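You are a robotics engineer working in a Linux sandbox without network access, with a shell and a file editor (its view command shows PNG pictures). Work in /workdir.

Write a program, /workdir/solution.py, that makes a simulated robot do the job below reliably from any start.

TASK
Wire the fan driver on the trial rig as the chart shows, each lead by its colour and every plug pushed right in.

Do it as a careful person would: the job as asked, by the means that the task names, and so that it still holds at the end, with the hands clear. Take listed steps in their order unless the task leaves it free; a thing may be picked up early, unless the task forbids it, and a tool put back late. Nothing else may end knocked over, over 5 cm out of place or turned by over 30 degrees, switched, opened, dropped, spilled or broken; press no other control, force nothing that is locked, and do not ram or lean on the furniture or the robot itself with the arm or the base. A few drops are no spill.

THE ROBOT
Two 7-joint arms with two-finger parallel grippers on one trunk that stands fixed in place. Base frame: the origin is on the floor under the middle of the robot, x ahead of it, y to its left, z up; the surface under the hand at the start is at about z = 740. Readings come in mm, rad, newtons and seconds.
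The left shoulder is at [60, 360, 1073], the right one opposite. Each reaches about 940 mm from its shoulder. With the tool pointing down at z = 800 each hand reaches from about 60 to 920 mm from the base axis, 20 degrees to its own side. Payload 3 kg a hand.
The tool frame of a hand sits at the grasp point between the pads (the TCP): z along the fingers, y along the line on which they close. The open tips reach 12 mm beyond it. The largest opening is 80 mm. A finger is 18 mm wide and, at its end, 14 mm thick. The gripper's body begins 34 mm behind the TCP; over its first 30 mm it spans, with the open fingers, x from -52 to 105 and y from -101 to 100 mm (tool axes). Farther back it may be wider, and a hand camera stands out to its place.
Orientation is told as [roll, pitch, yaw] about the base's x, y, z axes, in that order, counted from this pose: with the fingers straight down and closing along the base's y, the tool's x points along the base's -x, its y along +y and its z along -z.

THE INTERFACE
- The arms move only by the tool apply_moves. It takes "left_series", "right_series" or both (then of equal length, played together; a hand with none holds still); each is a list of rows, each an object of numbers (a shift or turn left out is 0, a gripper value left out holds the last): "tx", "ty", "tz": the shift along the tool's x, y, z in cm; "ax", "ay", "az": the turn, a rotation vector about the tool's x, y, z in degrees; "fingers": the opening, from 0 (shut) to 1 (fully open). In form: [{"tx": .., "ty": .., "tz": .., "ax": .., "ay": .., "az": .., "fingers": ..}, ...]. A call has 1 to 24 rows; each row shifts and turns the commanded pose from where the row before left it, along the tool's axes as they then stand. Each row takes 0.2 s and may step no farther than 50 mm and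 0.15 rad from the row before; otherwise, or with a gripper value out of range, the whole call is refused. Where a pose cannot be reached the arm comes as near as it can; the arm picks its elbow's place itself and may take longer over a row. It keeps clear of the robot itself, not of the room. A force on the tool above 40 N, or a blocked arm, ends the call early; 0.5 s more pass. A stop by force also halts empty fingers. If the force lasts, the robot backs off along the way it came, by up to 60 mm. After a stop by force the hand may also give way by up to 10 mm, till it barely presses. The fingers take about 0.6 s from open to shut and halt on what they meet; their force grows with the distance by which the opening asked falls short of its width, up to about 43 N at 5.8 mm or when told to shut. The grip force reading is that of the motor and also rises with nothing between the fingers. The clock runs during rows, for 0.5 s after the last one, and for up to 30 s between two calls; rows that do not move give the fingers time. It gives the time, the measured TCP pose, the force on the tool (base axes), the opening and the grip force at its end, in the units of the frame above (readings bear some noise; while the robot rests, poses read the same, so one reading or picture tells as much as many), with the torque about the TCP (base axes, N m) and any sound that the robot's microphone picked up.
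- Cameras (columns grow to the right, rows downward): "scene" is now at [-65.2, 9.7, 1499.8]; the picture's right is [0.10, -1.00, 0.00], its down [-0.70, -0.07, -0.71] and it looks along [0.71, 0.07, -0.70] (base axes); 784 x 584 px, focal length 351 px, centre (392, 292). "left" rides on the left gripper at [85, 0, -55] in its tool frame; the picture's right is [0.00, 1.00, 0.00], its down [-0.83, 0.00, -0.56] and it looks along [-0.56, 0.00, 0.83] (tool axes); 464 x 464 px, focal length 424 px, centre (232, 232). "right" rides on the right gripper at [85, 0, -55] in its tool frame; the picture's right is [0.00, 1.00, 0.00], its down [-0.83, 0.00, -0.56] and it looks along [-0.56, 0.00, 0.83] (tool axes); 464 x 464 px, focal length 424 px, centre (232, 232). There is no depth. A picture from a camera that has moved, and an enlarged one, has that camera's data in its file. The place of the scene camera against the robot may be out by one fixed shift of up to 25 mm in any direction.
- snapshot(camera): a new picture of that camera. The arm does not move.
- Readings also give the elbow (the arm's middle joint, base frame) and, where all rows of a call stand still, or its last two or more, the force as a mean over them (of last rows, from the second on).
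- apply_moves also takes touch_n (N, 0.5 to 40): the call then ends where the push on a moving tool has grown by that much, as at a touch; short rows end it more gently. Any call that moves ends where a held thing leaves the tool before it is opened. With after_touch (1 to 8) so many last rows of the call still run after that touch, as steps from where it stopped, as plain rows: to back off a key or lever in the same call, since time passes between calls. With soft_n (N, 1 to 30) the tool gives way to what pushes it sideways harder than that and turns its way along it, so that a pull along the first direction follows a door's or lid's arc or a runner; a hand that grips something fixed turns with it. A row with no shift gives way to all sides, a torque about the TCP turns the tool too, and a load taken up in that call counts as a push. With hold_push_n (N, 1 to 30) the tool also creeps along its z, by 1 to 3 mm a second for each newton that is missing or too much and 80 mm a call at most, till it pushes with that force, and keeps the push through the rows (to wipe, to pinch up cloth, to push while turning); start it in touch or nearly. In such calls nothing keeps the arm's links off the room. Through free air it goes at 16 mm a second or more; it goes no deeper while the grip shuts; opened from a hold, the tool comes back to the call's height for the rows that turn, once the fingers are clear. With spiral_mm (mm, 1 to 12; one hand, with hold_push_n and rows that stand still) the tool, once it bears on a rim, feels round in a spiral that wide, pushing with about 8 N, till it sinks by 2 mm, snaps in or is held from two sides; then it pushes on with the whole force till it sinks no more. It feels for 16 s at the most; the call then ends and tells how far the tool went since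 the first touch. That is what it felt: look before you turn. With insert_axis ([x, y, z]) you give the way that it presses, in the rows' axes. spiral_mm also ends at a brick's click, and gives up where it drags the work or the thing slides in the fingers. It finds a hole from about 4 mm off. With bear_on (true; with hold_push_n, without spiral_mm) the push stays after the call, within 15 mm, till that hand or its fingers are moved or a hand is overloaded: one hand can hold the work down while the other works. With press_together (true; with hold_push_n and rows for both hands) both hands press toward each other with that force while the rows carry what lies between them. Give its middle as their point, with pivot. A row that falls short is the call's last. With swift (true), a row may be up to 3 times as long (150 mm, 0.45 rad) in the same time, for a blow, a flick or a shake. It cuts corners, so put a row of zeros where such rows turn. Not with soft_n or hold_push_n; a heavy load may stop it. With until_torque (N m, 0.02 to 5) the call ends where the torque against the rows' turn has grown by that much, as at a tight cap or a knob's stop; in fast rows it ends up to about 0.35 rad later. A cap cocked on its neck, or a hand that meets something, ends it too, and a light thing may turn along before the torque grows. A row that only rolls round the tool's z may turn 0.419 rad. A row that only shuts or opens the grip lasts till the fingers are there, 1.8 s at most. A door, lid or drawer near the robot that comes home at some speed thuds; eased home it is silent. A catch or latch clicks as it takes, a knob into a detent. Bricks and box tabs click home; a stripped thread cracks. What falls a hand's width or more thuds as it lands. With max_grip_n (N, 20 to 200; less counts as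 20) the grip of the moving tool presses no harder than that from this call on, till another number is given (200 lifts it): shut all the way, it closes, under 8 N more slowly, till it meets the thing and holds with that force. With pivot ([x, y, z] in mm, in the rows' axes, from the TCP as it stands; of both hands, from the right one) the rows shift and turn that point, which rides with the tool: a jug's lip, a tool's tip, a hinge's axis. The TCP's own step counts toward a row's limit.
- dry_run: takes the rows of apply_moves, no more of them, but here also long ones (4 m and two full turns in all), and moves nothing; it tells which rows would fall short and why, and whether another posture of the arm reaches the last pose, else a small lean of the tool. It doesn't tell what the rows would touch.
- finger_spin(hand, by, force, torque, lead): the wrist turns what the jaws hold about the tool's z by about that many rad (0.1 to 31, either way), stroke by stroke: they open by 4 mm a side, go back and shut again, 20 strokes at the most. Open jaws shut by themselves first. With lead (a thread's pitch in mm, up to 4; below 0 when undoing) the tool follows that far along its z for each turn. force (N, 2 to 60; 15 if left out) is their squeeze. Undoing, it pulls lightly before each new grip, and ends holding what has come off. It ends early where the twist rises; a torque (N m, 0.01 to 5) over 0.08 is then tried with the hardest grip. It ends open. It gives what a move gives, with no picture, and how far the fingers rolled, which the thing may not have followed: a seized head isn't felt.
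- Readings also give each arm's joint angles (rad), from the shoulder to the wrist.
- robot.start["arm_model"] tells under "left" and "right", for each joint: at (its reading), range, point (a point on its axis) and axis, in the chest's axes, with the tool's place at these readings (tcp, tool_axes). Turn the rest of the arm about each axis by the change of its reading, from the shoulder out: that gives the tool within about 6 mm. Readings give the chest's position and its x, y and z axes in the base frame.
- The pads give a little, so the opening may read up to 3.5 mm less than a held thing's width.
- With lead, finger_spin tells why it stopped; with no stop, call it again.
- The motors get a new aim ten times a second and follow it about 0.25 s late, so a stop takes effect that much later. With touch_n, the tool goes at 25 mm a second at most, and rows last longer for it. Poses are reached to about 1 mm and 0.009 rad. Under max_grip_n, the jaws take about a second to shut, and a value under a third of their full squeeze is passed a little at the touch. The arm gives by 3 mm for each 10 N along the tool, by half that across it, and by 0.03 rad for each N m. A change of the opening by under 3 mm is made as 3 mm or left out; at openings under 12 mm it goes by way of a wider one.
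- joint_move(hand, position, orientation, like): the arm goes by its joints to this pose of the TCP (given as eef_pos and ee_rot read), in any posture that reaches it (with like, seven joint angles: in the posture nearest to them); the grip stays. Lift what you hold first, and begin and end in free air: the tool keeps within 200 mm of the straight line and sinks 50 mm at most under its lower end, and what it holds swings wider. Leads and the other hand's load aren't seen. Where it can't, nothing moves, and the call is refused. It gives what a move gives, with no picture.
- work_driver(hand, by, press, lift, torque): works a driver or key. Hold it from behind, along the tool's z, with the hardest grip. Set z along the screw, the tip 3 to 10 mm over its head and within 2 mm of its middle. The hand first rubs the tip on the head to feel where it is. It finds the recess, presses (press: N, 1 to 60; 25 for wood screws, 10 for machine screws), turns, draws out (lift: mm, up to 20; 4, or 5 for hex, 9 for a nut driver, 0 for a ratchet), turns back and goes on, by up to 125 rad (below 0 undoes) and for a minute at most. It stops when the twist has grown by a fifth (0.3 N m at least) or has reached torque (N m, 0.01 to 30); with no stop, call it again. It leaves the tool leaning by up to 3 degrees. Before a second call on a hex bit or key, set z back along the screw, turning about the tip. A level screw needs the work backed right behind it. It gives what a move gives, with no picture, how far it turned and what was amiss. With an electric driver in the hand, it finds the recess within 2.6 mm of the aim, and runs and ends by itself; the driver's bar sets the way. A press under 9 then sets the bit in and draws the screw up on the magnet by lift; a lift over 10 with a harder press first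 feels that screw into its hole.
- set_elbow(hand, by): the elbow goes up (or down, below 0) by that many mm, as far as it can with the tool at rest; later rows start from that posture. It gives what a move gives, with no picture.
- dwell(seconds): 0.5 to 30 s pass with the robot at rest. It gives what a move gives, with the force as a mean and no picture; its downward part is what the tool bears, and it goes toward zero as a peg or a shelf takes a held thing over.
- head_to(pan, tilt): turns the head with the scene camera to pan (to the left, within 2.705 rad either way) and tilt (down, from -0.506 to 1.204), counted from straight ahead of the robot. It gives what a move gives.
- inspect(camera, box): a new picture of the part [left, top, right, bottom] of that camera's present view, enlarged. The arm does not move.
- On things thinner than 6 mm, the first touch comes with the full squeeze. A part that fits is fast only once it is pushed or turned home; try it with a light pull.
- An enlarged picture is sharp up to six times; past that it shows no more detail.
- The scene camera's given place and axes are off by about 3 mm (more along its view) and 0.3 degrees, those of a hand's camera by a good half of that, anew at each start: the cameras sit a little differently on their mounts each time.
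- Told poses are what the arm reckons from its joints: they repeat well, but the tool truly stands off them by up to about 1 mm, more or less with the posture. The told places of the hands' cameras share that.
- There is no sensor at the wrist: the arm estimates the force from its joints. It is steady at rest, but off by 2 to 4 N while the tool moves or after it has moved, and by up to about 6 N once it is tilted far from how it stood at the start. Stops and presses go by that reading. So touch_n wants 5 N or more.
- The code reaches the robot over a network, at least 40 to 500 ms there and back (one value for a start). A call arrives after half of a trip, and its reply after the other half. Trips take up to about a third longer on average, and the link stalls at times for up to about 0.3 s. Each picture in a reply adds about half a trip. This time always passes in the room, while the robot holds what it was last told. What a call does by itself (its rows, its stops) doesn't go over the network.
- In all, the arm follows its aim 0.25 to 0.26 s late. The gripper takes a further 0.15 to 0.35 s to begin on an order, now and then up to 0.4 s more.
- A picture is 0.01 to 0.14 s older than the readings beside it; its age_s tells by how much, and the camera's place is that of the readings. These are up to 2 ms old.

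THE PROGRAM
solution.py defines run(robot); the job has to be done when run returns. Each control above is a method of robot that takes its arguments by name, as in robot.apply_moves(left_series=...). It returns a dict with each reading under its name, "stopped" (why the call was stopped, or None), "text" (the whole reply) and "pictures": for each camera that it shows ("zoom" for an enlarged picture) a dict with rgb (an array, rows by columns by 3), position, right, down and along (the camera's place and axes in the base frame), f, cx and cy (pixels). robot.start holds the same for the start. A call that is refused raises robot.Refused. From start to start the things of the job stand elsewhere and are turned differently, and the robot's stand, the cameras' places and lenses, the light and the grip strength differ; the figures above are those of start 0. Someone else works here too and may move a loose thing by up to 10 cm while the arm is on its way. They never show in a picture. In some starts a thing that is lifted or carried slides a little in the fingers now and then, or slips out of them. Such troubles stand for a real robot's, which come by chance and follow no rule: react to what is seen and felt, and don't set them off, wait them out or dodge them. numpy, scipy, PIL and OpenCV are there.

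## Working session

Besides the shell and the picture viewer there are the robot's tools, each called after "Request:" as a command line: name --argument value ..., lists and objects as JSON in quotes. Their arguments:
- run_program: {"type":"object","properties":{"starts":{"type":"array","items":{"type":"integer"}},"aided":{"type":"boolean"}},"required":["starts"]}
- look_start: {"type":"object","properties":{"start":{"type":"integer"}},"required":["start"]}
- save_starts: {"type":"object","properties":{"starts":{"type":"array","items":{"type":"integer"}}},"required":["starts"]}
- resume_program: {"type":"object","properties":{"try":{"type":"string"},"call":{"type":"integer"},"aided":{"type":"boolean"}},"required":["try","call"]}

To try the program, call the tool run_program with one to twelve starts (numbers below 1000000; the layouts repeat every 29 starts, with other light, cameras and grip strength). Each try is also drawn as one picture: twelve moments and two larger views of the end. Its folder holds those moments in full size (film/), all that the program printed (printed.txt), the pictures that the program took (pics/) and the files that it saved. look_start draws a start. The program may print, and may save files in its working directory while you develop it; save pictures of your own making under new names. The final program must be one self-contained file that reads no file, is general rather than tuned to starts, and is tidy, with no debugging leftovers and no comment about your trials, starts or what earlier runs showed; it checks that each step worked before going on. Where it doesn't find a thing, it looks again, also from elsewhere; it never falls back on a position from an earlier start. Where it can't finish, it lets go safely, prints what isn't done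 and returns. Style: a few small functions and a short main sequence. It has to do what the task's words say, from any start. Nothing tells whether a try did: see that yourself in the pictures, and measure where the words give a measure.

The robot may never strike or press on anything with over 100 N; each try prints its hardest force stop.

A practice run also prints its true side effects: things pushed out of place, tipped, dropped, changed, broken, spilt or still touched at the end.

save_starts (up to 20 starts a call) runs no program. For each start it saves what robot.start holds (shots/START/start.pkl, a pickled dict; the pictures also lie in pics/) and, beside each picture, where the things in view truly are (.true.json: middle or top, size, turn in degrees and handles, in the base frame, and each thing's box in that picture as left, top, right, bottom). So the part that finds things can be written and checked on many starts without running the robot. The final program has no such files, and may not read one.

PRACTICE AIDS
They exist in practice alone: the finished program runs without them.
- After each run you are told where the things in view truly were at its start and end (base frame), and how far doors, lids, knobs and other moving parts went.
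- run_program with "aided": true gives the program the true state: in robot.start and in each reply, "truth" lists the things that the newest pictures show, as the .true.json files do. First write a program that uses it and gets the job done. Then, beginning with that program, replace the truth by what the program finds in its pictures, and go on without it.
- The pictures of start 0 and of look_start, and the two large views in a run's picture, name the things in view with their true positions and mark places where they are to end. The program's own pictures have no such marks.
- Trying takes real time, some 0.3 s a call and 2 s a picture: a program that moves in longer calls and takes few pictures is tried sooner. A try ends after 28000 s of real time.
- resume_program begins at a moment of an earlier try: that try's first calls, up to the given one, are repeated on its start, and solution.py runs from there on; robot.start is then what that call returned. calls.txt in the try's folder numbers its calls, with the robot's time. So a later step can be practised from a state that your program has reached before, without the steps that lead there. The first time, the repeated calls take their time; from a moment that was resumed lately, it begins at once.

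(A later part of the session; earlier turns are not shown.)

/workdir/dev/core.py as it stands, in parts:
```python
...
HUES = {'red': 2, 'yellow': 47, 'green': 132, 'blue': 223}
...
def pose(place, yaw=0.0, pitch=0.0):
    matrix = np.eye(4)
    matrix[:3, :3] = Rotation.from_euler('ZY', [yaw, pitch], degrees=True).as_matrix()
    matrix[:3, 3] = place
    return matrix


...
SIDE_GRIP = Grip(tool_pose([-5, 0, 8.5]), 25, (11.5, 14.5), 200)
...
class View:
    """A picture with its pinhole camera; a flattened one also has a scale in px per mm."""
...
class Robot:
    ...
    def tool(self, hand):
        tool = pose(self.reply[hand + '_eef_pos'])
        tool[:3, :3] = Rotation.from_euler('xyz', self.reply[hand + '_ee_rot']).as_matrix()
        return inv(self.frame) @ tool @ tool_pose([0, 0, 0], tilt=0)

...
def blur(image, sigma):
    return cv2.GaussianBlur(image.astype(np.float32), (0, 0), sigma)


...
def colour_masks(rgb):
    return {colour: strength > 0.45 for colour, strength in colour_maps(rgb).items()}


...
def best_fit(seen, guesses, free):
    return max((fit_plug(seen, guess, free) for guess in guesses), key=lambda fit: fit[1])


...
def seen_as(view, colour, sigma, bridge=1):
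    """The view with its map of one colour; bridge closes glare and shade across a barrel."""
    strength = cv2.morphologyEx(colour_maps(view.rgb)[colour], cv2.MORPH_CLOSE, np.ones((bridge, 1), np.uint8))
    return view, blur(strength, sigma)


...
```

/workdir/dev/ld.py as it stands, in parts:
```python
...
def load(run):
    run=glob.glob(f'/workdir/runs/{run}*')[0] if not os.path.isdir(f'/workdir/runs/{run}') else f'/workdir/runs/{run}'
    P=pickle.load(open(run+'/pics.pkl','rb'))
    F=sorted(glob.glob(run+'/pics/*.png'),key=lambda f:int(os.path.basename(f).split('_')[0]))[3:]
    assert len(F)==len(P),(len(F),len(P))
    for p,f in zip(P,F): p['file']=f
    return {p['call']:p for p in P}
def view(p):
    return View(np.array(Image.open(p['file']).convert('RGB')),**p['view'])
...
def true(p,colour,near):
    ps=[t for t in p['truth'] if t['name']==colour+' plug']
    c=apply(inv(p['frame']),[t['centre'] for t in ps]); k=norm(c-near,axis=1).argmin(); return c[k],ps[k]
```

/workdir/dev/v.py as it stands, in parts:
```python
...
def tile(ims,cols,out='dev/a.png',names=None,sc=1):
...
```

```bash
cd /workdir && cat dev/hooks.py; cat dev/ld.py; cat dev/lg.sh; cat dev/build.sh; ls runs dev
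```

```text
# ======== development hooks (not part of the final program)
import pickle as _pk, time as _tm, traceback as _tb
np.set_printoptions(precision=1, suppress=True, linewidth=220)
_S = dict(robot=None, log=[], pics=[], truth={}, calls=0)
def _L(*a):
    r = _S['robot']
    _S['log'].append('%6.1f c%-4d ' % (r.reply['clock'] if r else 0, _S['calls']) + ' '.join(str(x) for x in a))
def _P(m):
    if m is None: return 'None'
    return '(%.1f %.1f %.1f y%.0f p%.1f)' % (*m[:3, 3], yaw_of(m), np.degrees(-np.arcsin(m[2, 0])))
class _Spy:
    def __init__(s, r): s.r = r; s.start = r.start; s.Refused = r.Refused
    def __getattr__(s, n):
        def f(**k):
            out = getattr(s.r, n)(**k); _S['calls'] += 1
            if n == 'dry_run':
                if 'fall short' in out['text']: _L('   dry', list(k)[0], out['text'][:150].replace('\n', ' '))
            elif out.get('stopped') or out.get('heard'):
                _L('   !!', n, 'heard', out.get('heard'), 'stop', str(out.get('stopped'))[:140])
            if out.get('truth'): _S['truth'] = out['truth']
            return out
        return f
def _wrap(name, after=None, before=None):
    f = globals()[name]
    def g(*a, **k):
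        if before: before(*a, **k)
        out = f(*a, **k)
        if after: after(out, *a, **k)
        return out
    globals()[name] = g
_init = Robot.__init__
def _i(s, r): _init(s, r); _S['robot'] = s
Robot.__init__ = _i
_look = Robot.look
def _lk(s, camera, box=None):
    v = _look(s, camera, box)
    _S['pics'].append(dict(call=_S['calls'], camera=camera, box=box, view={k: x for k, x in v.__dict__.items() if k != 'rgb'}, tool={h: s.tool(h) for h in PARK},
                           tag=_S.get('tag'), frame=s.frame, truth=_S['truth']))
    return v
Robot.look = _lk
_move = Robot.move
def _mv(s, hand, *goals, **k):
    ok = _move(s, hand, *goals, **k)
    T = s.tool(hand); e = T[:3, 3] - goals[-1][:3, 3]
    a = np.degrees(Rotation.from_matrix(T[:3, :3].T @ goals[-1][:3, :3]).magnitude())
    if _S.get('push'): _S['push'].append('%.1f/%.0f' % (T[0, 3], -s.force(hand)[0]) + ('*' if s.reply.get('heard') else ''))
    elif norm(e) > 2.5 or a > 2 or norm(s.force(hand)) > 7: _L('   off', hand, e, 'ang %.1f' % a, 'F', s.force(hand))
    return ok
Robot.move = _mv
def _true(colour, near):
    r = _S['robot']; ps = [t for t in _S['truth'] if t['name'] == colour + ' plug']
    if not ps: return ''
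    c = apply(inv(r.frame), [t['centre'] for t in ps]); k = norm(c - near[:3, 3], axis=1).argmin()
    return 'true %s t%s' % (c[k], ps[k]['tilt'])
def _surv(b, robot, wiring):
    _S['pics'][-1]['bench'] = dict(loose=[tuple(p) for p in b.loose], fitted={k: tuple(p) for k, p in b.fitted.items()})
    _L('SURVEY', ' '.join('%s%s' % (p.colour[0], '(%.0f %.0f y%.0f)' % (*p.pose[:2, 3], yaw_of(p.pose))) for p in b.loose), '| in', ' '.join('%d:%.1f,%.1f' % (k, *(p.pose[:2, 3] - seat(SOCKETS[k])[:2, 3])) for k, p in b.fitted.items()))
_wrap('survey', _surv, lambda *a: _S.update(tag='survey'))
_wrap('locate_rig', lambda o, r: _L('RIG', o, _P(r.frame), 'shift', r.scene_shift), lambda *a: _S.update(tag='rig'))
_wrap('read_chart', lambda o, r: _L('CHART', o), lambda *a: _S.update(tag='chart'))
_wrap('next_job', lambda j, r, *a: _L('JOB', j and (j.hand, j.plug.colour, _P(j.plug.pose), 'socket', j.socket, 'grip', _P(j.grip.pose @ tool_pose([0, 0, 0], tilt=0)), 'elbow', j and np.array(r.reply[j.hand + '_elbow']))))
_wrap('look_closely', lambda o, r, j: _L('  close', _P(o), _true(j.plug.colour, j.plug.pose)), lambda r, j: _S.update(tag='close ' + j.plug.colour))
_wrap('take', lambda o, r, j: _L('  take', o, 'gap', r.reply[j.hand + '_finger_gap'], 'z %.1f' % r.tool(j.hand)[2, 3]))
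_wrap('lift', lambda o, r, j: _L('  lift', o, 'gap', r.reply[j.hand + '_finger_gap']))
_wrap('lay_down', lambda o, r, j, b: _L('  laid', _P(r.tool(j.hand) @ inv(j.grip.pose)), 'gap', r.reply[j.hand + '_finger_gap']))
_wrap('sight_socket', lambda o, r, h, s, *a: _L('  sight', o and o[0] - s))
_wrap('plug_in', lambda o, r, j: _L('  plug_in', o), lambda r, j: _S.update(tag='in ' + j.plug.colour, job=j))
def _fit(o, seen, guess, free):
    if len(seen) == 2: _L('  fit2', _P(o[0]), 'score %.2f' % o[1])
_wrap('fit_plug', _fit)
def _bf(o, seen, guesses, free):
    if tuple(free) == (0, 1, 2, 4):
        j = _S['job']; _L('  held', _P(j.grip.pose @ inv(_S['robot'].tool(j.hand)) @ o[0]), 'score %.2f' % o[1], _true(j.plug.colour, o[0]), 'vs', o[0][:3, 3])
_wrap('best_fit', _bf)
def _pa(o, r, h):
    _L('  push', o, ' '.join(_S['push']), 'end', r.tool(h)[:3, 3]); _S['push'] = None
_wrap('push_home', _pa, lambda r, h: _S.update(push=[str(r.tool(h)[:3, 3])]))
_run = run
def run(robot):
    t = _tm.time()
    try: _run(_Spy(robot))
    except Exception: _L(_tb.format_exc()); print(_tb.format_exc()[-600:])
    open('log.txt', 'w').write('\n'.join(_S['log']) + '\n')
    _pk.dump(_S['pics'], open('pics.pkl', 'wb'))
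    n = lambda w: sum(w in l for l in _S['log'])
    print('jobs', n('JOB') - 1, 'laid', n('  laid'), 'takefail', n('take False'), 'pushfail', n('push False'), 'clock', round(_S['robot'].reply['clock']), 'real', round(_tm.time() - t))
import sys,pickle,time,glob,os; sys.path.insert(0,'/workdir/dev')
from core import *
import core
from v import tile
from PIL import Image
np.set_printoptions(precision=1,suppress=True,linewidth=200)
def load(run):
    run=glob.glob(f'/workdir/runs/{run}*')[0] if not os.path.isdir(f'/workdir/runs/{run}') else f'/workdir/runs/{run}'
    P=pickle.load(open(run+'/pics.pkl','rb'))
    F=sorted(glob.glob(run+'/pics/*.png'),key=lambda f:int(os.path.basename(f).split('_')[0]))[3:]
    assert len(F)==len(P),(len(F),len(P))
    for p,f in zip(P,F): p['file']=f
    return {p['call']:p for p in P}
def view(p):
    return View(np.array(Image.open(p['file']).convert('RGB')),**p['view'])
def PP(m): return '(%.1f %.1f %.1f y%.1f p%.1f)' % (*m[:3, 3], yaw_of(m), np.degrees(-np.arcsin(m[2, 0])))
def draw(v,T,col=(255,255,255),im=None):
    im=v.rgb.copy() if im is None else im
    turn=np.arange(32)*np.pi/16
    for x in(-13,13):
        r=v.project(apply(T,np.c_[np.full(32,x),7*np.cos(turn),7*np.sin(turn)]))
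        cv2.polylines(im,[(r*16).astype(np.int32)],True,col,1,cv2.LINE_AA,4)
    return im
def true(p,colour,near):
    ps=[t for t in p['truth'] if t['name']==colour+' plug']
    c=apply(inv(p['frame']),[t['centre'] for t in ps]); k=norm(c-near,axis=1).argmin(); return c[k],ps[k]
#!/bin/sh
# compact log view
grep -v -e ' dry ' -e 'fit2' -e 'heard snap stop None' -e 'plug_in True' -e 'lift True' /workdir/runs/$1/log.txt | sed -e "s/np.float64//g; s/'//g; s/, elbow.*//; s/, grip, (-5.0.*//; s/  */ /g; s/ p-0.0)/)/g; s/ p0.0)/)/g; s/ 747.0 y/ y/g" | cut -c1-${2:-200}
cd /workdir; cat dev/core.py dev/hooks.py > solution.py; python3 -c "import solution"
dev:
a.png
b.png
base.py
build.sh
core.py
hooks.py
ld.py
lg.sh
m1.png
m2.png
mont.py
p1.py
p2.py
t1.py
tile.py
v.py

runs:
002_start1
004_start0
005_start0
006_start0
007_start0
008_start0
008_start1
008_start2
008_start3
008_start4
008_start5
008_start6
008_start7
008_start8
008_start9
009_start1
010_start0
011_start0
012_start0
013_start1
013_start15
013_start3
013_start6
```

```bash
cd /workdir && sh dev/lg.sh 013_start3 230 | head -120
```

```text
 12.8 c13 sight [-3.6 19.1 -0.1]
 21.6 c20 sight [ 4.4 17.6 -1.7]
 23.8 c21 RIG True (713.2 1.2 0.0 y1) shift [ 8.2 18.6 -7.1]
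 23.8 c22 CHART (red, green, yellow, red, blue, green, blue, yellow)
 23.8 c25 SURVEY r(-101 -357 y-93) r(-198 109 y148) y(-124 353 y71) y(-237 -222 y-102) g(-58 359 y88) g(-72 -142 y-89) b(-175 -146 y-93) b(-162 286 y94) | in 
 23.8 c26 JOB (right, green, (-71.7 -142.3 y-89), socket, None, grip, (-0.0 -2.7 16.1 y90 p-20.0)
 31.7 c32 close (-71.2 -143.4 y-92) true [ -75.5 -144.5 747. ] t90
 36.5 c35 take True gap 26.2 z 764.2
 42.3 c39 laid (-124.2 -121.8 748.3 y-85 p0.2) gap 26.2
 47.3 c45 SURVEY r(-101 -358 y-94) r(-198 109 y148) y(-124 353 y71) y(-237 -222 y-102) g(-58 358 y92) g(-123 -120 y-80) b(-175 -146 y-93) b(-162 286 y94) | in 
 47.3 c46 JOB (left, green, (-57.8 357.9 y92), socket, None, grip, (-0.0 2.7 16.1 y-90 p-20.0)
 54.1 c52 close (-63.0 358.5 y94) true [-63. 357.4 747. ] t90
 58.9 c55 take True gap 26.2 z 763.6
 65.7 c59 laid (-214.4 338.7 747.4 y85) gap 26.2
 72.3 c66 SURVEY r(-100 -358 y-94) r(-198 110 y147) y(-123 353 y71) y(-236 -222 y-102) g(-210 343 y89) g(-121 -130 y-99) b(-175 -146 y-93) b(-161 286 y94) | in 
 72.3 c67 JOB (right, red, (-99.8 -357.8 y-94), socket, None, grip, (-0.0 -2.7 16.1 y90 p-20.0)
 79.0 c73 close (-98.1 -359.5 y-94) true [-102.4 -360.3 747. ] t90
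 83.7 c76 take True gap 26.2 z 763.8
 89.3 c80 laid (-139.1 -337.5 747.7 y-85 p-0.1) gap 26.2
 93.2 c86 SURVEY r(-139 -342 y-106) r(-196 113 y147) y(-123 353 y71) y(-236 -222 y-103) g(-211 346 y93) g(-120 -134 y-102) b(-175 -146 y-94) b(-161 286 y93) | in 
 93.2 c87 JOB (right, green, (-119.8 -133.8 y-102), socket, 5
 101.8 c93 close (-122.5 -140.8 y-102) true [-123.4 -136.1 747. ] t90
 105.8 c96 take True gap 12.6 z 755.0
 114.5 c103 sight [ 2.1 -0.2 -1.6]
 114.5 c103 held (3.0 1.5 -1.3 y-0 p-0.1) score 0.93 true [ -56.2 -107.7 830. ] t91 vs [ -48.4 -106.9 827.7]
 127.7 c117 push True [-31.9 -83. 781.8] -29.6/-1 -26.7/2 -25.1/5 -23.9/9 -22.6/14 -19.3/14* -18.4/21 -18.0/28 -18.2/0 end [-18.2 -82.8 781.6]
 134.4 c124 SURVEY r(-140 -341 y-107) r(-198 111 y144) y(-123 353 y71) y(-236 -222 y-101) g(-204 310 y98) b(-175 -146 y-94) b(-162 286 y94) | in 5:-1.5,0.4
 134.4 c125 JOB (right, blue, (-175.3 -146.2 y-94), socket, 6
 143.3 c131 close (-176.9 -152.4 y-94) true [-178.5 -147.6 747. ] t90
 148.2 c134 take True gap 12.9 z 755.2
 158.8 c144 sight [ 0.6 -0.6 -1.2]
 158.8 c144 held (0.2 1.5 -0.7 y-0 p1.6) score 0.93 true [ -57.5 -147.7 830. ] t90 vs [ -52.8 -146.7 828.7]
 171.2 c157 push True [ -32.7 -191.4 782.3] -29.8/2 -27.9/4 -25.2/6 -23.9/13 -20.2/9* -19.8/18 -19.7/27 -19.9/3 end [ -19.9 -191.6 781.9]
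 175.9 c163 SURVEY r(-141 -342 y-107) r(-202 106 y137) y(-125 346 y77) y(-236 -222 y-102) g(-207 306 y84) b(-195 159 y104) | in 5:-1.5,0.5 6:-3.9,1.0
 175.9 c164 JOB (right, blue, (-16.9 -188.7 774.0 y0), socket, 6
 182.8 c170 close (-15.9 -190.4 774.0 y-0) true [ -18.9 -191. 774. ] t91
 187.0 c173 take True gap 12.8 z 782.1
 191.3 c178 push False [ -21.9 -191.8 782.1] -21.8/9 -21.7/18 -21.6/28 -21.6/33 -21.8/4 end [ -21.8 -191.8 782.1]
 196.5 c184 SURVEY r(-141 -341 y-107) r(-202 106 y137) y(-125 346 y76) y(-236 -222 y-102) g(-206 306 y85) b(-195 159 y105) | in 5:-1.4,0.5 6:-3.6,1.0
 196.5 c185 JOB (right, blue, (-16.6 -188.7 774.0 y0), socket, 6
 203.8 c191 close (-15.4 -190.2 774.0 y-0) true [ -18.9 -191. 774. ] t91
 207.9 c194 take True gap 12.8 z 782.5
 213.0 c200 push False [ -21.1 -192.1 782.5] -20.9/10 -20.8/19 -20.7/28 -20.6/31 -20.6/34 -20.8/1 end [ -20.8 -192. 782.4]
 245.6 c227 SURVEY r(-141 -341 y-108) r(-202 106 y137) y(-125 346 y76) y(-236 -222 y-102) g(-206 306 y84) b(-195 159 y105) | in 6:-3.8,-1.1 5:-1.3,0.5
 245.6 c228 JOB (left, green, (-206.4 306.4 y84), socket, 1
 253.9 c234 close (-213.0 304.8 y86) true [-212.5 304.7 747. ] t90
 258.0 c237 take True gap 12.9 z 755.5
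 266.0 c244 sight [-2.2 0.3 0.4]
 266.0 c244 held (-0.5 1.0 -4.2 y-0 p22.5) score 0.94 true [-52.8 157.3 829. ] t91 vs [-53.7 158. 825.2]
 266.0 c244 plug_in False
 272.1 c247 laid (-244.9 267.1 747.2 y85 p0.1) gap 12.8
 309.0 c274 SURVEY r(-141 -341 y-107) r(-202 106 y137) y(-125 346 y76) y(-236 -222 y-102) g(-240 269 y84) b(-196 158 y102) | in 6:-3.3,-1.4 5:-1.5,0.5
 309.0 c275 JOB (right, red, (-141.2 -341.0 y-107), socket, 3
 316.7 c281 close (-143.4 -348.0 y-108) true [-144.3 -342.9 747. ] t90
 320.8 c284 take True gap 12.9 z 755.1
 329.4 c291 sight [ 3. -0.3 -1.5]
 329.4 c291 held (0.1 1.5 -0.5 y-0 p1.4) score 1.07 true [-58.2 -0.7 830. ] t90 vs [-53.7 0.2 829. ]
 341.8 c304 push True [-29.6 25.4 781.7] -26.3/1 -25.9/8 -22.7/11 -21.4/15 -17.4/12* -17.4/20 -17.3/29 -17.5/4 end [-17.5 25.5 781.7]
 375.6 c331 SURVEY r(-204 100 y148) y(-124 347 y78) y(-236 -223 y-102) g(-238 269 y83) b(-197 163 y101) | in 6:-3.2,-1.3 3:-0.5,0.5 5:-1.5,0.5
 375.6 c332 JOB (left, yellow, (-124.3 347.2 y78), socket, 2
 382.4 c338 close (-131.0 345.9 y78) true [-130.1 346. 747. ] t90
 386.6 c341 take True gap 12.8 z 754.8
 394.4 c348 sight [-3.2 -0.1 0.4]
 394.4 c348 held (-3.4 1.1 2.1 y0 p1.5) score 1.09 true [-52.7 53.3 829. ] t90 vs [-55.3 55. 830.5]
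 406.8 c361 push True [-31.4 80. 780.3] -29.1/1 -26.8/4 -25.3/8 -22.2/9* -21.1/13 -21.1/22 -20.6/29 -20.7/0 end [-20.7 79.8 780.9]
 411.9 c367 SURVEY r(-202 103 y148) y(-232 -227 y-93) g(-238 269 y83) b(-200 166 y105) | in 2:-0.1,-0.5 3:-0.4,0.4 5:-1.5,0.5 6:-3.5,1.0
 411.9 c368 JOB (left, blue, (-200.1 165.7 y105), socket, 4
 421.1 c374 close (-205.8 163.2 y105) true [-204.8 162.6 747. ] t90
 425.3 c377 take True gap 12.6 z 754.7
 431.4 c379 off left [-1.1 1.3 -2.4] ang 0.3 F [ 0.3 -0.6 -0.6]
 433.6 c382 off left [-1.2 1.5 -2.4] ang 0.2 F [ 0.5 -1.3 -1.4]
 434.7 c384 sight [-2.9 -0.2 -0.3]
 434.7 c384 held (-2.6 0.8 1.1 y-0 p1.9) score 1.01 true [-55.7 -54.7 828. ] t89 vs [-56.3 -53.4 828.4]
 436.6 c385 off left [-1.1 0.5 -2.4] ang 0.1 F [ 0.2 -3. -0.6]
 438.5 c387 off left [-0.7 1. -2.5] ang 0.2 F [ 0.3 -1.2 -0.2]
 440.3 c389 off left [-1.1 1.2 -2.7] ang 0.1 F [ 0.2 -2.4 -0.4]
 447.7 c397 push True [-32.8 -27.9 780.8] -29.2/1 -27.3/5 -26.0/8 -22.8/9 -21.0/14* -21.0/21 -20.8/29 -20.9/3 end [-20.9 -28.2 781.4]
 456.5 c404 SURVEY r(-217 77 y149) y(-232 -227 y-93) g(-238 269 y83) | in 2:-0.2,-0.0 3:-0.3,0.5 4:-1.0,0.4 5:-1.5,0.6 6:-3.5,1.1
 456.5 c407 JOB (right, yellow, (-232.1 -227.0 y-93), socket, 7
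 465.3 c413 close (-233.8 -233.5 y-93) true [-235.3 -229.1 747. ] t90
 469.4 c416 take True gap 12.9 z 755.1
 478.0 c423 sight [-1.1 -0.9 -1.5]
 478.0 c423 held (-1.9 1.5 -0.6 y-0 p2.2) score 1.09 true [ -57.2 -337.7 830. ] t90 vs [ -54.9 -336.3 829.2]
 489.3 c435 push True [ -31.2 -312. 781.6] -29.0/3 -27.0/6 -25.5/10 -22.7/13 -20.7/15* -20.7/24 -20.8/1 end [ -20.8 -312. 781.6]
 523.8 c462 SURVEY r(-212 34 y-172) g(-238 267 y84) | in 6:-3.0,-1.3 7:-4.4,0.8 2:-0.1,0.0 3:-0.2,0.5 4:-0.9,0.5 5:-1.5,0.6
 523.8 c463 JOB (right, yellow, (-17.4 -308.7 774.0 y0), socket, 7
 531.6 c469 close (-16.9 -310.5 774.0 y-0) true [ -20. -311. 773.] t92
 535.8 c472 take True gap 12.8 z 782.0
 540.1 c477 push False [ -22.4 -312. 782. ] -22.4/10 -22.2/18 -22.1/27 -22.1/33 -22.3/4 end [ -22.3 -311.9 782.1]
 544.4 c483 SURVEY r(-212 34 y-172) g(-238 267 y84) | in 2:-0.3,0.0 3:-0.3,0.5 4:-1.0,0.4 5:-1.5,0.6 6:2.8,1.2 7:-4.6,0.5
 544.4 c484 JOB (right, yellow, (-17.6 -309.0 774.0 y0), socket, 7
 551.3 c490 close (-16.2 -310.4 774.0 y-1) true [ -20. -311. 773.] t92
 555.5 c493 take True gap 12.9 z 781.5
 559.8 c498 push False [ -21.2 -311.5 781.5] -21.1/8 -21.0/17 -20.9/25 -20.8/31 -21.0/-1 end [ -21. -311.5 781.5]
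 564.5 c504 SURVEY r(-212 34 y-172) g(-238 267 y84) | in 2:-0.2,0.0 3:-0.2,0.0 4:-1.0,0.0 5:-1.5,0.5 6:-3.6,1.0 7:-4.1,0.5
 564.5 c505 JOB (left, red, (-212.0 33.9 y-172), socket, 0
 574.7 c511 close (-216.9 30.5 y-171) true [-216.9 31.7 747. ] t90
 578.9 c514 take True gap 12.9 z 755.2
 591.7 c524 sight [-0.6 0.8 -0. ]
 591.7 c524 held (-0.3 0.9 0.7 y0 p1.0) score 1.02 true [-51.1 346.3 829. ] t90 vs [-52.7 347.4 829.7]
 604.2 c537 push True [-32.1 304.1 781.5] -29.6/1 -27.8/4 -26.2/9 -25.4/14 -23.2/18 -20.1/18* -20.1/30 -20.2/-0 end [-20.2 303.9 781.7]
 612.6 c544 SURVEY g(-242 273 y61) | in 0:3.4,0.2 2:-0.2,-0.0 3:0.0,0.0 4:-0.8,0.7 5:-1.5,1.0 6:-3.3,1.5 7:-4.0,0.8
 612.6 c545 JOB (left, red, (-9.6 304.2 774.0 y0), socket, 0
 619.1 c551 close (-14.6 304.9 774.0 y0) true [-14.5 303.9 773. ] t92
 623.1 c554 take True gap 12.8 z 781.9
 628.2 c560 push False [-19.4 304. 781.9] -19.3/8 -19.2/18 -19.1/27 -19.1/29 -19.0/32 -19.2/-1 end [-19.2 304. 781.9]
 660.7 c586 SURVEY g(-242 273 y61) | in 6:-3.5,-1.0 7:-4.0,0.8 2:-0.2,-0.5 3:-0.1,-0.0 4:-0.9,0.5 5:-1.5,0.6 0:3.5,0.5
 660.7 c587 JOB (left, red, (-9.5 304.5 774.0 y0), socket, 0
 667.5 c593 close (-14.3 304.7 774.0 y-0) true [-14.5 303.9 774. ] t91
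 671.7 c596 take True gap 12.8 z 781.8
 675.9 c601 push False [-19.2 304. 781.8] -19.2/9 -19.0/18 -18.9/27 -18.9/30 -19.1/-0 end [-19.1 304. 781.8]
 680.5 c607 SURVEY g(-242 273 y61) | in 0:3.7,0.5 2:-0.3,-0.5 3:-0.1,-0.1 4:-1.0,0.5 5:-1.5,0.6 6:2.3,1.3 7:-4.0,0.8
 680.5 c608 JOB (left, green, (-242.1 273.2 y61), socket, 1
 688.2 c614 close (-248.6 272.2 y62) true [-247.8 271. 747. ] t90
 692.2 c617 take True gap 12.9 z 754.9
 699.6 c624 sight [-1.7 0.5 -0.3]
 699.6 c624 held (-0.3 1.0 -2.3 y-0 p14.3) score 0.96 true [-53.8 156.3 829. ] t90 vs [-53.3 157.5 826.4]
 699.6 c624 plug_in False
 705.9 c627 laid (-244.9 253.9 y85 p0.1) gap 12.9
 712.5 c634 SURVEY g(-241 257 y61) | in 0:3.7,0.5 2:-0.3,0.0 3:-0.2,-0.1 4:-1.0,0.6 5:-1.5,0.8 6:-3.5,1.5 7:-4.0,0.8
```

View /workdir/start0/pics/000_scene.png

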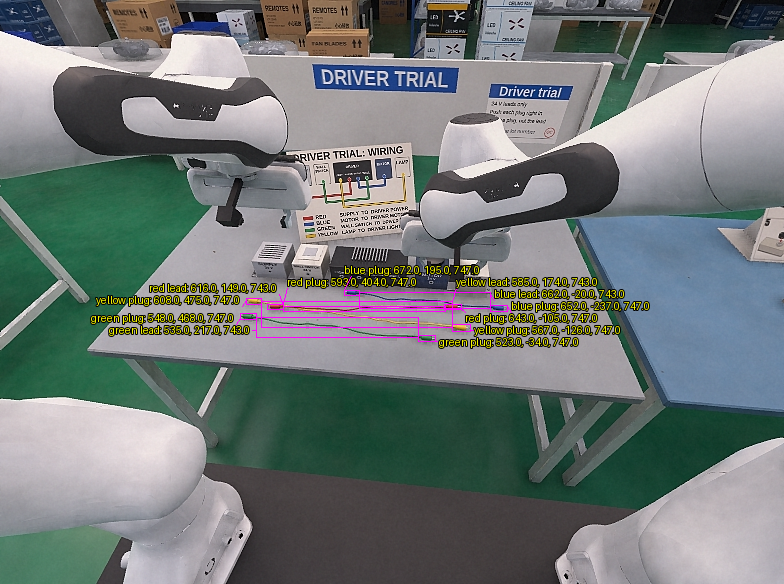

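```bash
cd /workdir && ls runs/013_start3/pics | head -20; ls runs/002_start1/pics runs/004_start0/pics | head -40; cat dev/v.py
```

```text
000_left.json
000_left.png
000_right.json
000_right.png
000_scene.json
000_scene.png
005_scene.json
005_scene.png
006_zoom.json
006_zoom.png
007_zoom.json
007_zoom.png
008_zoom.json
008_zoom.png
011_left.json
011_left.png
015_left.json
015_left.png
020_right.json
020_right.png
runs/002_start1/pics:
000_left.json
000_left.png
000_right.json
000_right.png
000_scene.json
000_scene.png

runs/004_start0/pics:
000_left.json
000_left.png
000_right.json
000_right.png
000_scene.json
000_scene.png
003_zoom.json
003_zoom.png
004_zoom.json
004_zoom.png
005_zoom.json
005_zoom.png
006_zoom.json
006_zoom.png
007_scene.json
007_scene.png
009_right.json
009_right.png
010_zoom.json
010_zoom.png
013_right.json
013_right.png
014_zoom.json
014_zoom.png
016_left.json
016_left.png
017_scene.json
017_scene.png
import pickle,numpy as np,cv2
from PIL import Image
def tile(ims,cols,out='dev/a.png',names=None,sc=1):
    ims=[cv2.resize(np.ascontiguousarray(i),None,fx=sc,fy=sc,interpolation=cv2.INTER_AREA if sc<1 else cv2.INTER_CUBIC) if sc!=1 else np.ascontiguousarray(i).copy() for i in ims]
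    H=max(i.shape[0] for i in ims);W=max(i.shape[1] for i in ims)
    rows=(len(ims)+cols-1)//cols
    o=np.zeros((rows*H,cols*W,3),np.uint8)
    for k,i in enumerate(ims):
        if i.ndim==2: i=np.dstack([i]*3)
        if names: cv2.putText(i,str(names[k]),(3,14),0,0.5,(255,0,255),1)
        o[k//cols*H:k//cols*H+i.shape[0],k%cols*W:k%cols*W+i.shape[1]]=i
    Image.fromarray(o).save(out)
def ray(p,u,v):
    d=p['along']+p['right']*(u-p['cx'])/p['f']+p['down']*(v-p['cy'])/p['f']
    return d/np.linalg.norm(d)
def proj(p,X):
    X=np.asarray(X,float)-p['position']
    z=X@p['along']
    return np.stack([p['cx']+p['f']*(X@p['right'])/z,p['cy']+p['f']*(X@p['down'])/z],-1)
def tri(obs):
    A=np.zeros((3,3));b=np.zeros(3)
    for p,u,v in obs:
        d=ray(p,u,v);M=np.eye(3)-np.outer(d,d);A+=M;b+=M@p['position']
    return np.linalg.solve(A,b)
def loadpic(path):
    import json
    p={k:(np.array(v) if isinstance(v,list) else v) for k,v in json.load(open(path[:-4]+'.json')).items()}
    p['rgb']=np.array(Image.open(path).convert('RGB'));return p
```

```bash
cd /workdir && python3 -c "
import sys; sys.path.insert(0,'dev')
from v import *
fs=['runs/004_start0/pics/00%d_zoom.png'%k for k in (3,4,5,6)]
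tile([np.array(Image.open(f).convert('RGB')) for f in fs],2,'dev/a.png',sc=0.8)
"
```

```text
(no output)
```

View /workdir/dev/a.png

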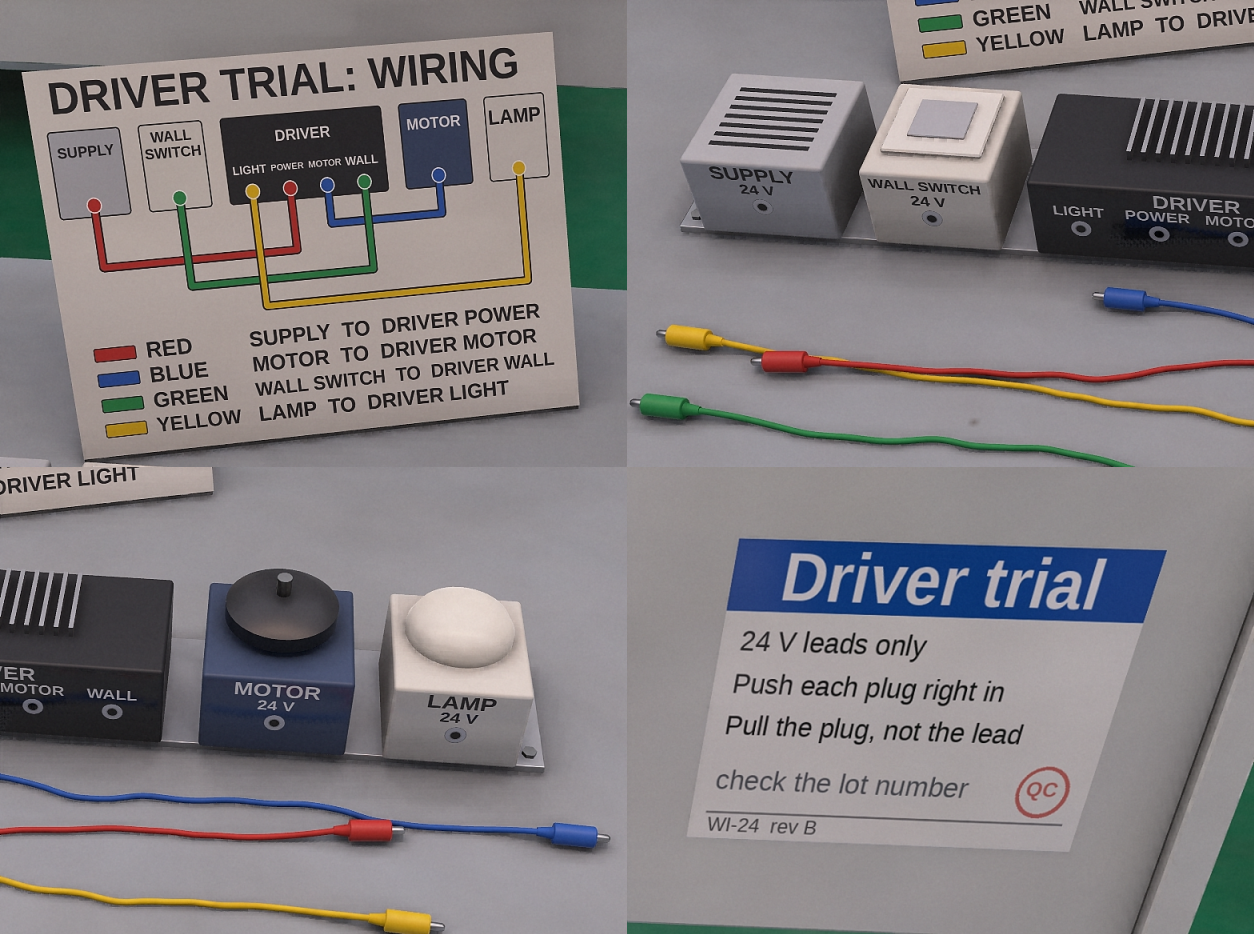

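```bash
cd /workdir && cat > dev/t2.py <<'EOF'
from ld import *
items=[]
for run in ('011_start0','013_start1','013_start3','013_start6','013_start15'):
    P=load(run); calls=sorted(P)
    for i,c in enumerate(calls):
        p=P[c]
        if p['tag'] and p['tag'].startswith('in ') and p['box'] is not None:
            nxt=P[calls[i+1]] if i+1<len(calls) else None
            if nxt is None or nxt['tag']!=p['tag'] or nxt['call']-c>8:
                items.append((run,c,p))
pickle.dump(items,open('/workdir/dev/inhand.pkl','wb'))
print(len(items))
from collections import Counter
print(Counter((r,p['tag']) for r,c,p in items))
seen=set(); ims=[];names=[]
for r,c,p in items:
    key=(r,p['tag'],round(p['tool'][p['camera']][1,3]/80))
    if key in seen: continue
    seen.add(key); ims.append(view(p).rgb); names.append(f'{r[4:]} {c}')
print(len(ims), ims[0].shape)
tile(ims[:40],8,'/workdir/dev/a.png',names,sc=200/ims[0].shape[1])
EOF
cd dev && python3 t2.py
```

```text
69
Counter({('013_start6', 'in green'): 13, ('013_start15', 'in green'): 12, ('013_start3', 'in green'): 6, ('013_start15', 'in yellow'): 4, ('011_start0', 'in green'): 3, ('013_start6', 'in yellow'): 3, ('011_start0', 'in blue'): 2, ('011_start0', 'in red'): 2, ('011_start0', 'in yellow'): 2, ('013_start1', 'in blue'): 2, ('013_start1', 'in red'): 2, ('013_start1', 'in yellow'): 2, ('013_start1', 'in green'): 2, ('013_start3', 'in blue'): 2, ('013_start3', 'in red'): 2, ('013_start3', 'in yellow'): 2, ('013_start6', 'in red'): 2, ('013_start6', 'in blue'): 2, ('013_start15', 'in blue'): 2, ('013_start15', 'in red'): 2})
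41 (464, 464, 3)
```

View /workdir/dev/a.png

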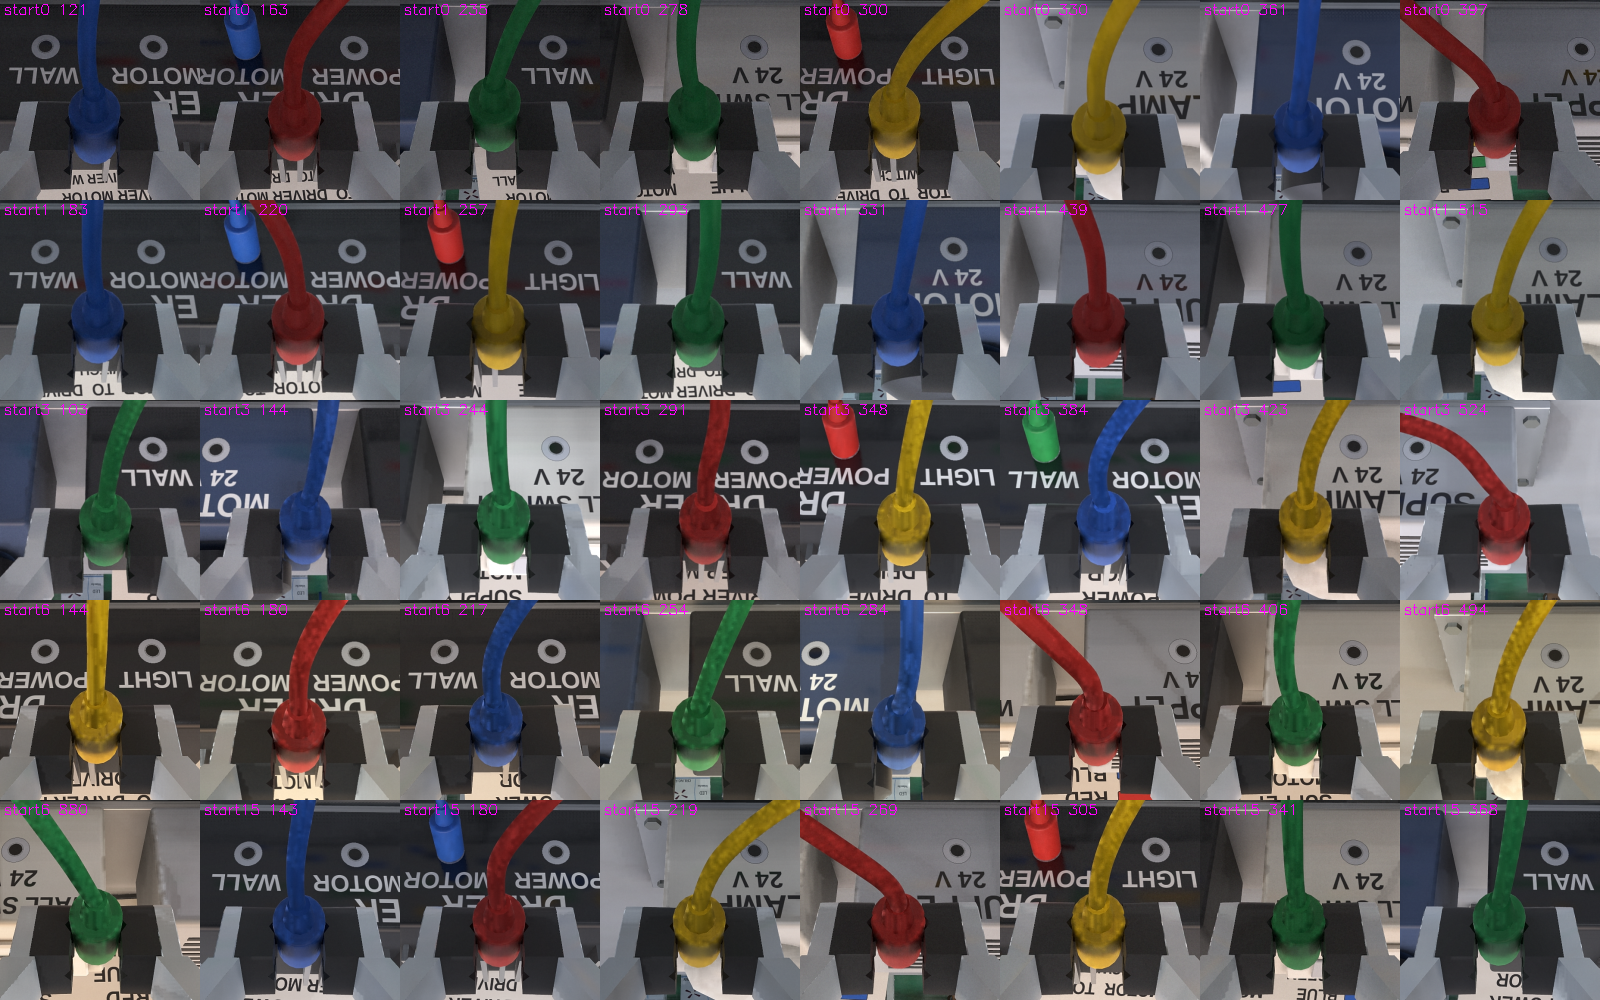

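```bash
cd /workdir/dev && cat > t3.py <<'EOF'
from ld import *
items=pickle.load(open('inhand.pkl','rb'))
# column profile of S,V,H through the barrel
sel=[('013_start3',244),('013_start6',406),('013_start6',284),('013_start1',331),('013_start6',494),('013_start3',524),('011_start0',361),('013_start15',219)]
ims=[]
for r,c,p in items:
    if (r,c) in sel:
        v=view(p); h,s,val=cv2.split(cv2.cvtColor(blur(v.rgb,0.7)/255,cv2.COLOR_RGB2HSV))
        col=p['tag'][3:]
        x0=int(np.median(np.nonzero(colour_masks(v.rgb)[col][300:350])[1]))
        print(r,c,col,'S',' '.join('%.2f'%s[y,x0-4:x0+5].mean() for y in range(300,410,10)))
        print('   H',' '.join('%4.0f'%np.median(h[y,x0-4:x0+5]) for y in range(300,410,10)),' V',' '.join('%.2f'%val[y,x0-4:x0+5].mean() for y in range(300,410,10)))
        ims+= [v.rgb[190:420,130:340], (s[190:420,130:340]*255).astype(np.uint8)]
tile(ims,8,'/workdir/dev/a.png')
EOF
python3 t3.py
```

```text
011_start0 361 blue S 0.76 0.76 0.78 0.74 0.75 0.57 0.50 0.53 0.55 0.56 0.46
   H  222  222  222  223  223  225  226  226  225  224  225  V 0.38 0.37 0.34 0.34 0.34 0.39 0.44 0.52 0.63 0.68 0.46
013_start1 331 blue S 0.78 0.76 0.76 0.61 0.48 0.48 0.51 0.54 0.53 0.04 0.05
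   H  221  221  221  224  226  226  224  223  223  206  233  V 0.35 0.34 0.35 0.41 0.44 0.47 0.58 0.70 0.72 0.20 0.20
013_start3 244 green S 0.63 0.63 0.64 0.39 0.34 0.30 0.38 0.41 0.30 0.00 0.00
   H  142  142  142  138  137  134  133  132  130  167  167  V 0.36 0.36 0.32 0.37 0.40 0.39 0.51 0.58 0.67 1.00 1.00
013_start3 524 red S 0.72 0.70 0.68 0.58 0.45 0.43 0.53 0.56 0.55 0.03 0.08
   H  359    0  359    0  360  359  360    0    0  252  216  V 0.48 0.44 0.41 0.45 0.47 0.47 0.62 0.74 0.79 0.93 0.75
013_start6 284 blue S 0.68 0.72 0.59 0.60 0.55 0.30 0.27 0.36 0.40 0.41 0.11
   H  220  219  221  221  223  225  225  223  220  220  220  V 0.36 0.35 0.39 0.40 0.38 0.39 0.43 0.58 0.70 0.75 0.53
013_start6 406 green S 0.65 0.62 0.60 0.57 0.36 0.28 0.28 0.39 0.40 0.17 0.16
   H  137  137  136  135  124  109  102  111  113   33   35  V 0.28 0.33 0.28 0.31 0.33 0.30 0.32 0.45 0.52 0.99 0.99
013_start6 494 yellow S 0.89 0.87 0.82 0.81 0.77 0.64 0.50 0.56 0.69 0.70 0.24
   H   46   45   44   44   43   44   41   39   39   40   35  V 0.45 0.48 0.59 0.56 0.52 0.53 0.44 0.51 0.82 0.92 0.85
013_start15 219 yellow S 0.83 0.91 0.82 0.82 0.66 0.52 0.54 0.64 0.66 0.14 0.08
   H   47   45   45   45   46   45   45   42   42   31   24  V 0.37 0.36 0.45 0.48 0.44 0.41 0.46 0.62 0.71 0.71 0.74
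```

View /workdir/dev/a.png

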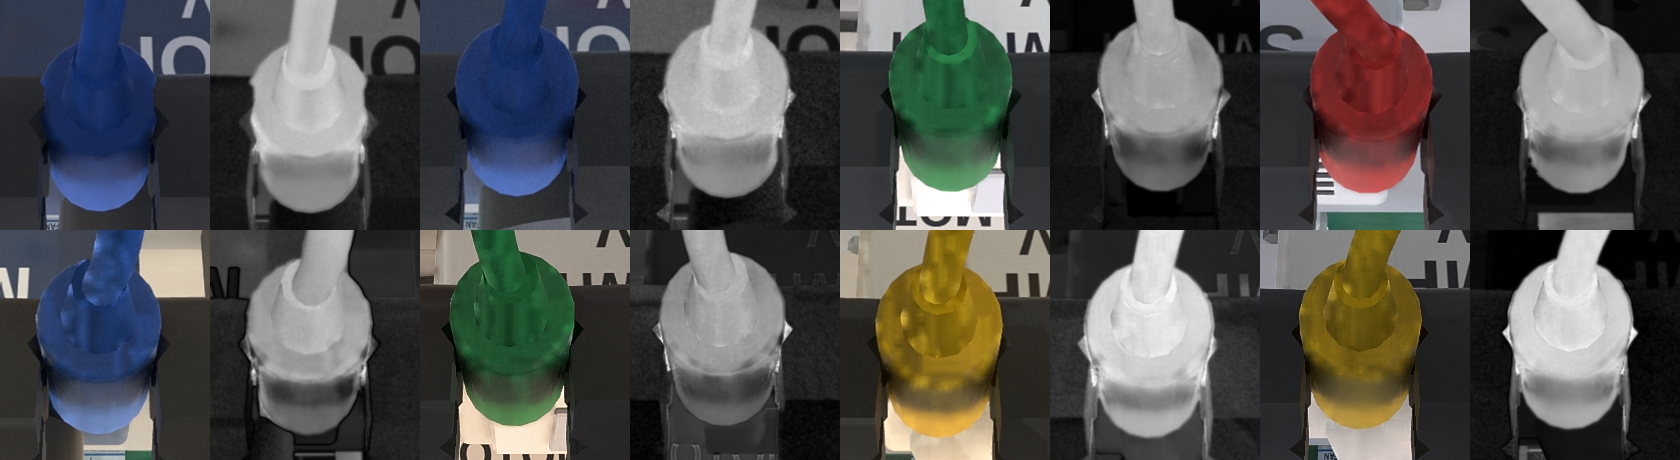

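```bash
cd /workdir/dev && cat > t4.py <<'EOF'
from ld import *
items=pickle.load(open('inhand.pkl','rb'))
RANGE={'red':(-22,22),'yellow':(28,70),'green':(85,175),'blue':(200,250)}
def mk(low,span,two,bridge):
    def f(rgb,col):
        h,s,val=cv2.split(cv2.cvtColor(blur(rgb,0.7)/255,cv2.COLOR_RGB2HSV))
        a,b=RANGE[col]; lo=low[col]
        st=np.interp(s,[lo,lo+span,0.47,0.65] if lo+span<.47 else [lo,lo+span,lo+span+.01,lo+span+.15],[0,two,two,1])*np.clip(s*val/0.08-0.5,0,1)*((h-a)%360<b-a)
        return blur(cv2.morphologyEx(st.astype(np.float32),cv2.MORPH_CLOSE,np.ones((bridge,1),np.uint8)),2.5)
    return f
L1=dict(red=.22,yellow=.3,green=.15,blue=.15)
V={'old':lambda rgb,col:seen_as(View(rgb,0,0,0,0),col,2.5,55)[1],
 'a':mk(L1,.17,.7,55),'b':mk(L1,.17,1,55),'c':mk(L1,.17,.7,1),'d':mk(dict.fromkeys(HUES,.2),.17,.7,55)}
res={k:[] for k in V}
for r,c,p in items:
    v=view(p); col=p['tag'][3:]; tool=p['tool'][p['camera']]
    nom=tool@inv(SIDE_GRIP.pose)
    tc,t=true(p,col,nom[:3,3])
    for k,f in V.items():
        gs=[nom@pose([0,0,z],0,pi) for z in(-2,1) for pi in(-8,0,8)]
        held,sc=best_fit([(v,f(v.rgb,col))],gs,(0,1,2,4))
        e=held[:3,3]-tc
        res[k].append((col,e[0],e[2],np.degrees(-np.arcsin(held[2,0]))-(t['tilt']-90),sc,r,c,(inv(nom)@held)[:3,3]))
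for k in V:
    print(k)
    for col in HUES:
        a=np.array([x[1:5] for x in res[k] if x[0]==col],float)
        print('  %-6s n%2d'%(col,len(a)),'mean',a.mean(0),'sd',a.std(0),'min',a.min(0),'max',a.max(0))
pickle.dump(res,open('res4.pkl','wb'))
EOF
time python3 t4.py
```

```text
old
  red    n10 mean [-0.5  0.   1.   1.1] sd [2.6 1.1 0.8 0. ] min [-4.1 -1.6 -0.1  1. ] max [4.5 1.8 2.9 1.1]
  yellow n13 mean [-1.8  0.6  1.2  1.1] sd [2.6 1.4 1.3 0. ] min [-5.6 -1.3 -2.2  1. ] max [2.3 2.6 2.7 1.1]
  green  n36 mean [ 0.4 -2.7 14.3  1. ] sd [2.  1.3 8.9 0. ] min [-2.4 -4.2 -2.7  0.9] max [ 7.7  0.9 25.1  1. ]
  blue   n10 mean [ 0.8 -0.1 -0.2  1. ] sd [1.6 1.  2.6 0.1] min [-1.2 -1.4 -6.7  0.9] max [4.7 1.6 2.9 1.1]
a
  red    n10 mean [-0.5  0.   1.   1. ] sd [2.6 1.1 0.7 0. ] min [-4.1 -1.6 -0.1  1. ] max [4.5 1.8 2.6 1.1]
  yellow n13 mean [-1.6  0.5  1.3  1.1] sd [2.5 1.4 1.3 0. ] min [-5.3 -1.3 -2.3  1.1] max [2.5 2.5 2.7 1.1]
  green  n36 mean [ 1.1 -0.2  1.3  1. ] sd [1.8 0.9 5.6 0. ] min [-1.3 -2.3 -3.6  0.9] max [ 7.4  1.4 30.8  1. ]
  blue   n10 mean [ 0.8 -0.1 -0.3  1. ] sd [1.7 1.  2.5 0.1] min [-1.5 -1.3 -6.9  0.9] max [4.8 1.6 2.6 1. ]
b
  red    n10 mean [-1.1  0.2  1.   1.1] sd [2.6 1.1 0.8 0. ] min [-4.4 -1.5 -0.   1. ] max [4.  1.9 2.7 1.1]
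  yellow n13 mean [-2.   0.7  1.3  1.1] sd [2.6 1.4 1.4 0. ] min [-6.  -1.2 -2.2  1.1] max [2.1 2.7 3.  1.1]
  green  n36 mean [0.6 0.  1.1 1.1] sd [1.7 0.9 4.4 0. ] min [-1.7 -2.2 -3.9  1. ] max [ 6.5  1.6 22.3  1.1]
  blue   n10 mean [ 0.1  0.1 -0.2  1. ] sd [1.9 1.  2.5 0.1] min [-2.8 -1.2 -6.9  0.9] max [4.3 1.9 2.7 1.1]
c
  red    n10 mean [-0.2 -0.   0.8  1. ] sd [2.5 1.1 0.7 0. ] min [-3.5 -1.7  0.   1. ] max [4.6 1.7 2.7 1.1]
  yellow n13 mean [-1.1  0.4  1.   1.1] sd [2.4 1.4 1.2 0. ] min [-4.8 -1.4 -2.1  1.1] max [3.2 2.2 2.4 1.1]
  green  n36 mean [-0.2 -3.  17.5  0.9] sd [1.3 1.4 4.7 0. ] min [-2.6 -5.3 -1.6  0.9] max [ 4.4  0.6 24.6  1. ]
  blue   n10 mean [ 0.9 -0.9  3.5  1. ] sd [2.  1.3 8.9 0.1] min [-1.4 -3.6 -7.2  0.9] max [ 5.5  1.2 22.2  1. ]
d
  red    n10 mean [-0.5  0.   0.9  1. ] sd [2.6 1.1 0.7 0. ] min [-4.1 -1.6 -0.1  1. ] max [4.5 1.8 2.6 1.1]
  yellow n13 mean [-1.8  0.6  1.2  1.1] sd [2.6 1.4 1.3 0. ] min [-5.7 -1.3 -2.3  1. ] max [2.3 2.6 2.7 1.1]
  green  n36 mean [ 1.2 -0.2  1.2  1. ] sd [1.7 0.9 4.4 0. ] min [-1.2 -2.3 -3.5  0.9] max [ 7.4  1.3 22.3  1. ]
  blue   n10 mean [ 0.9 -0.1 -0.3  1. ] sd [1.6 1.  2.6 0.1] min [-1.3 -1.4 -6.9  0.9] max [4.8 1.6 2.7 1.1]
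real	1m29.546s
user	1m28.150s
sys	0m0.977s
```

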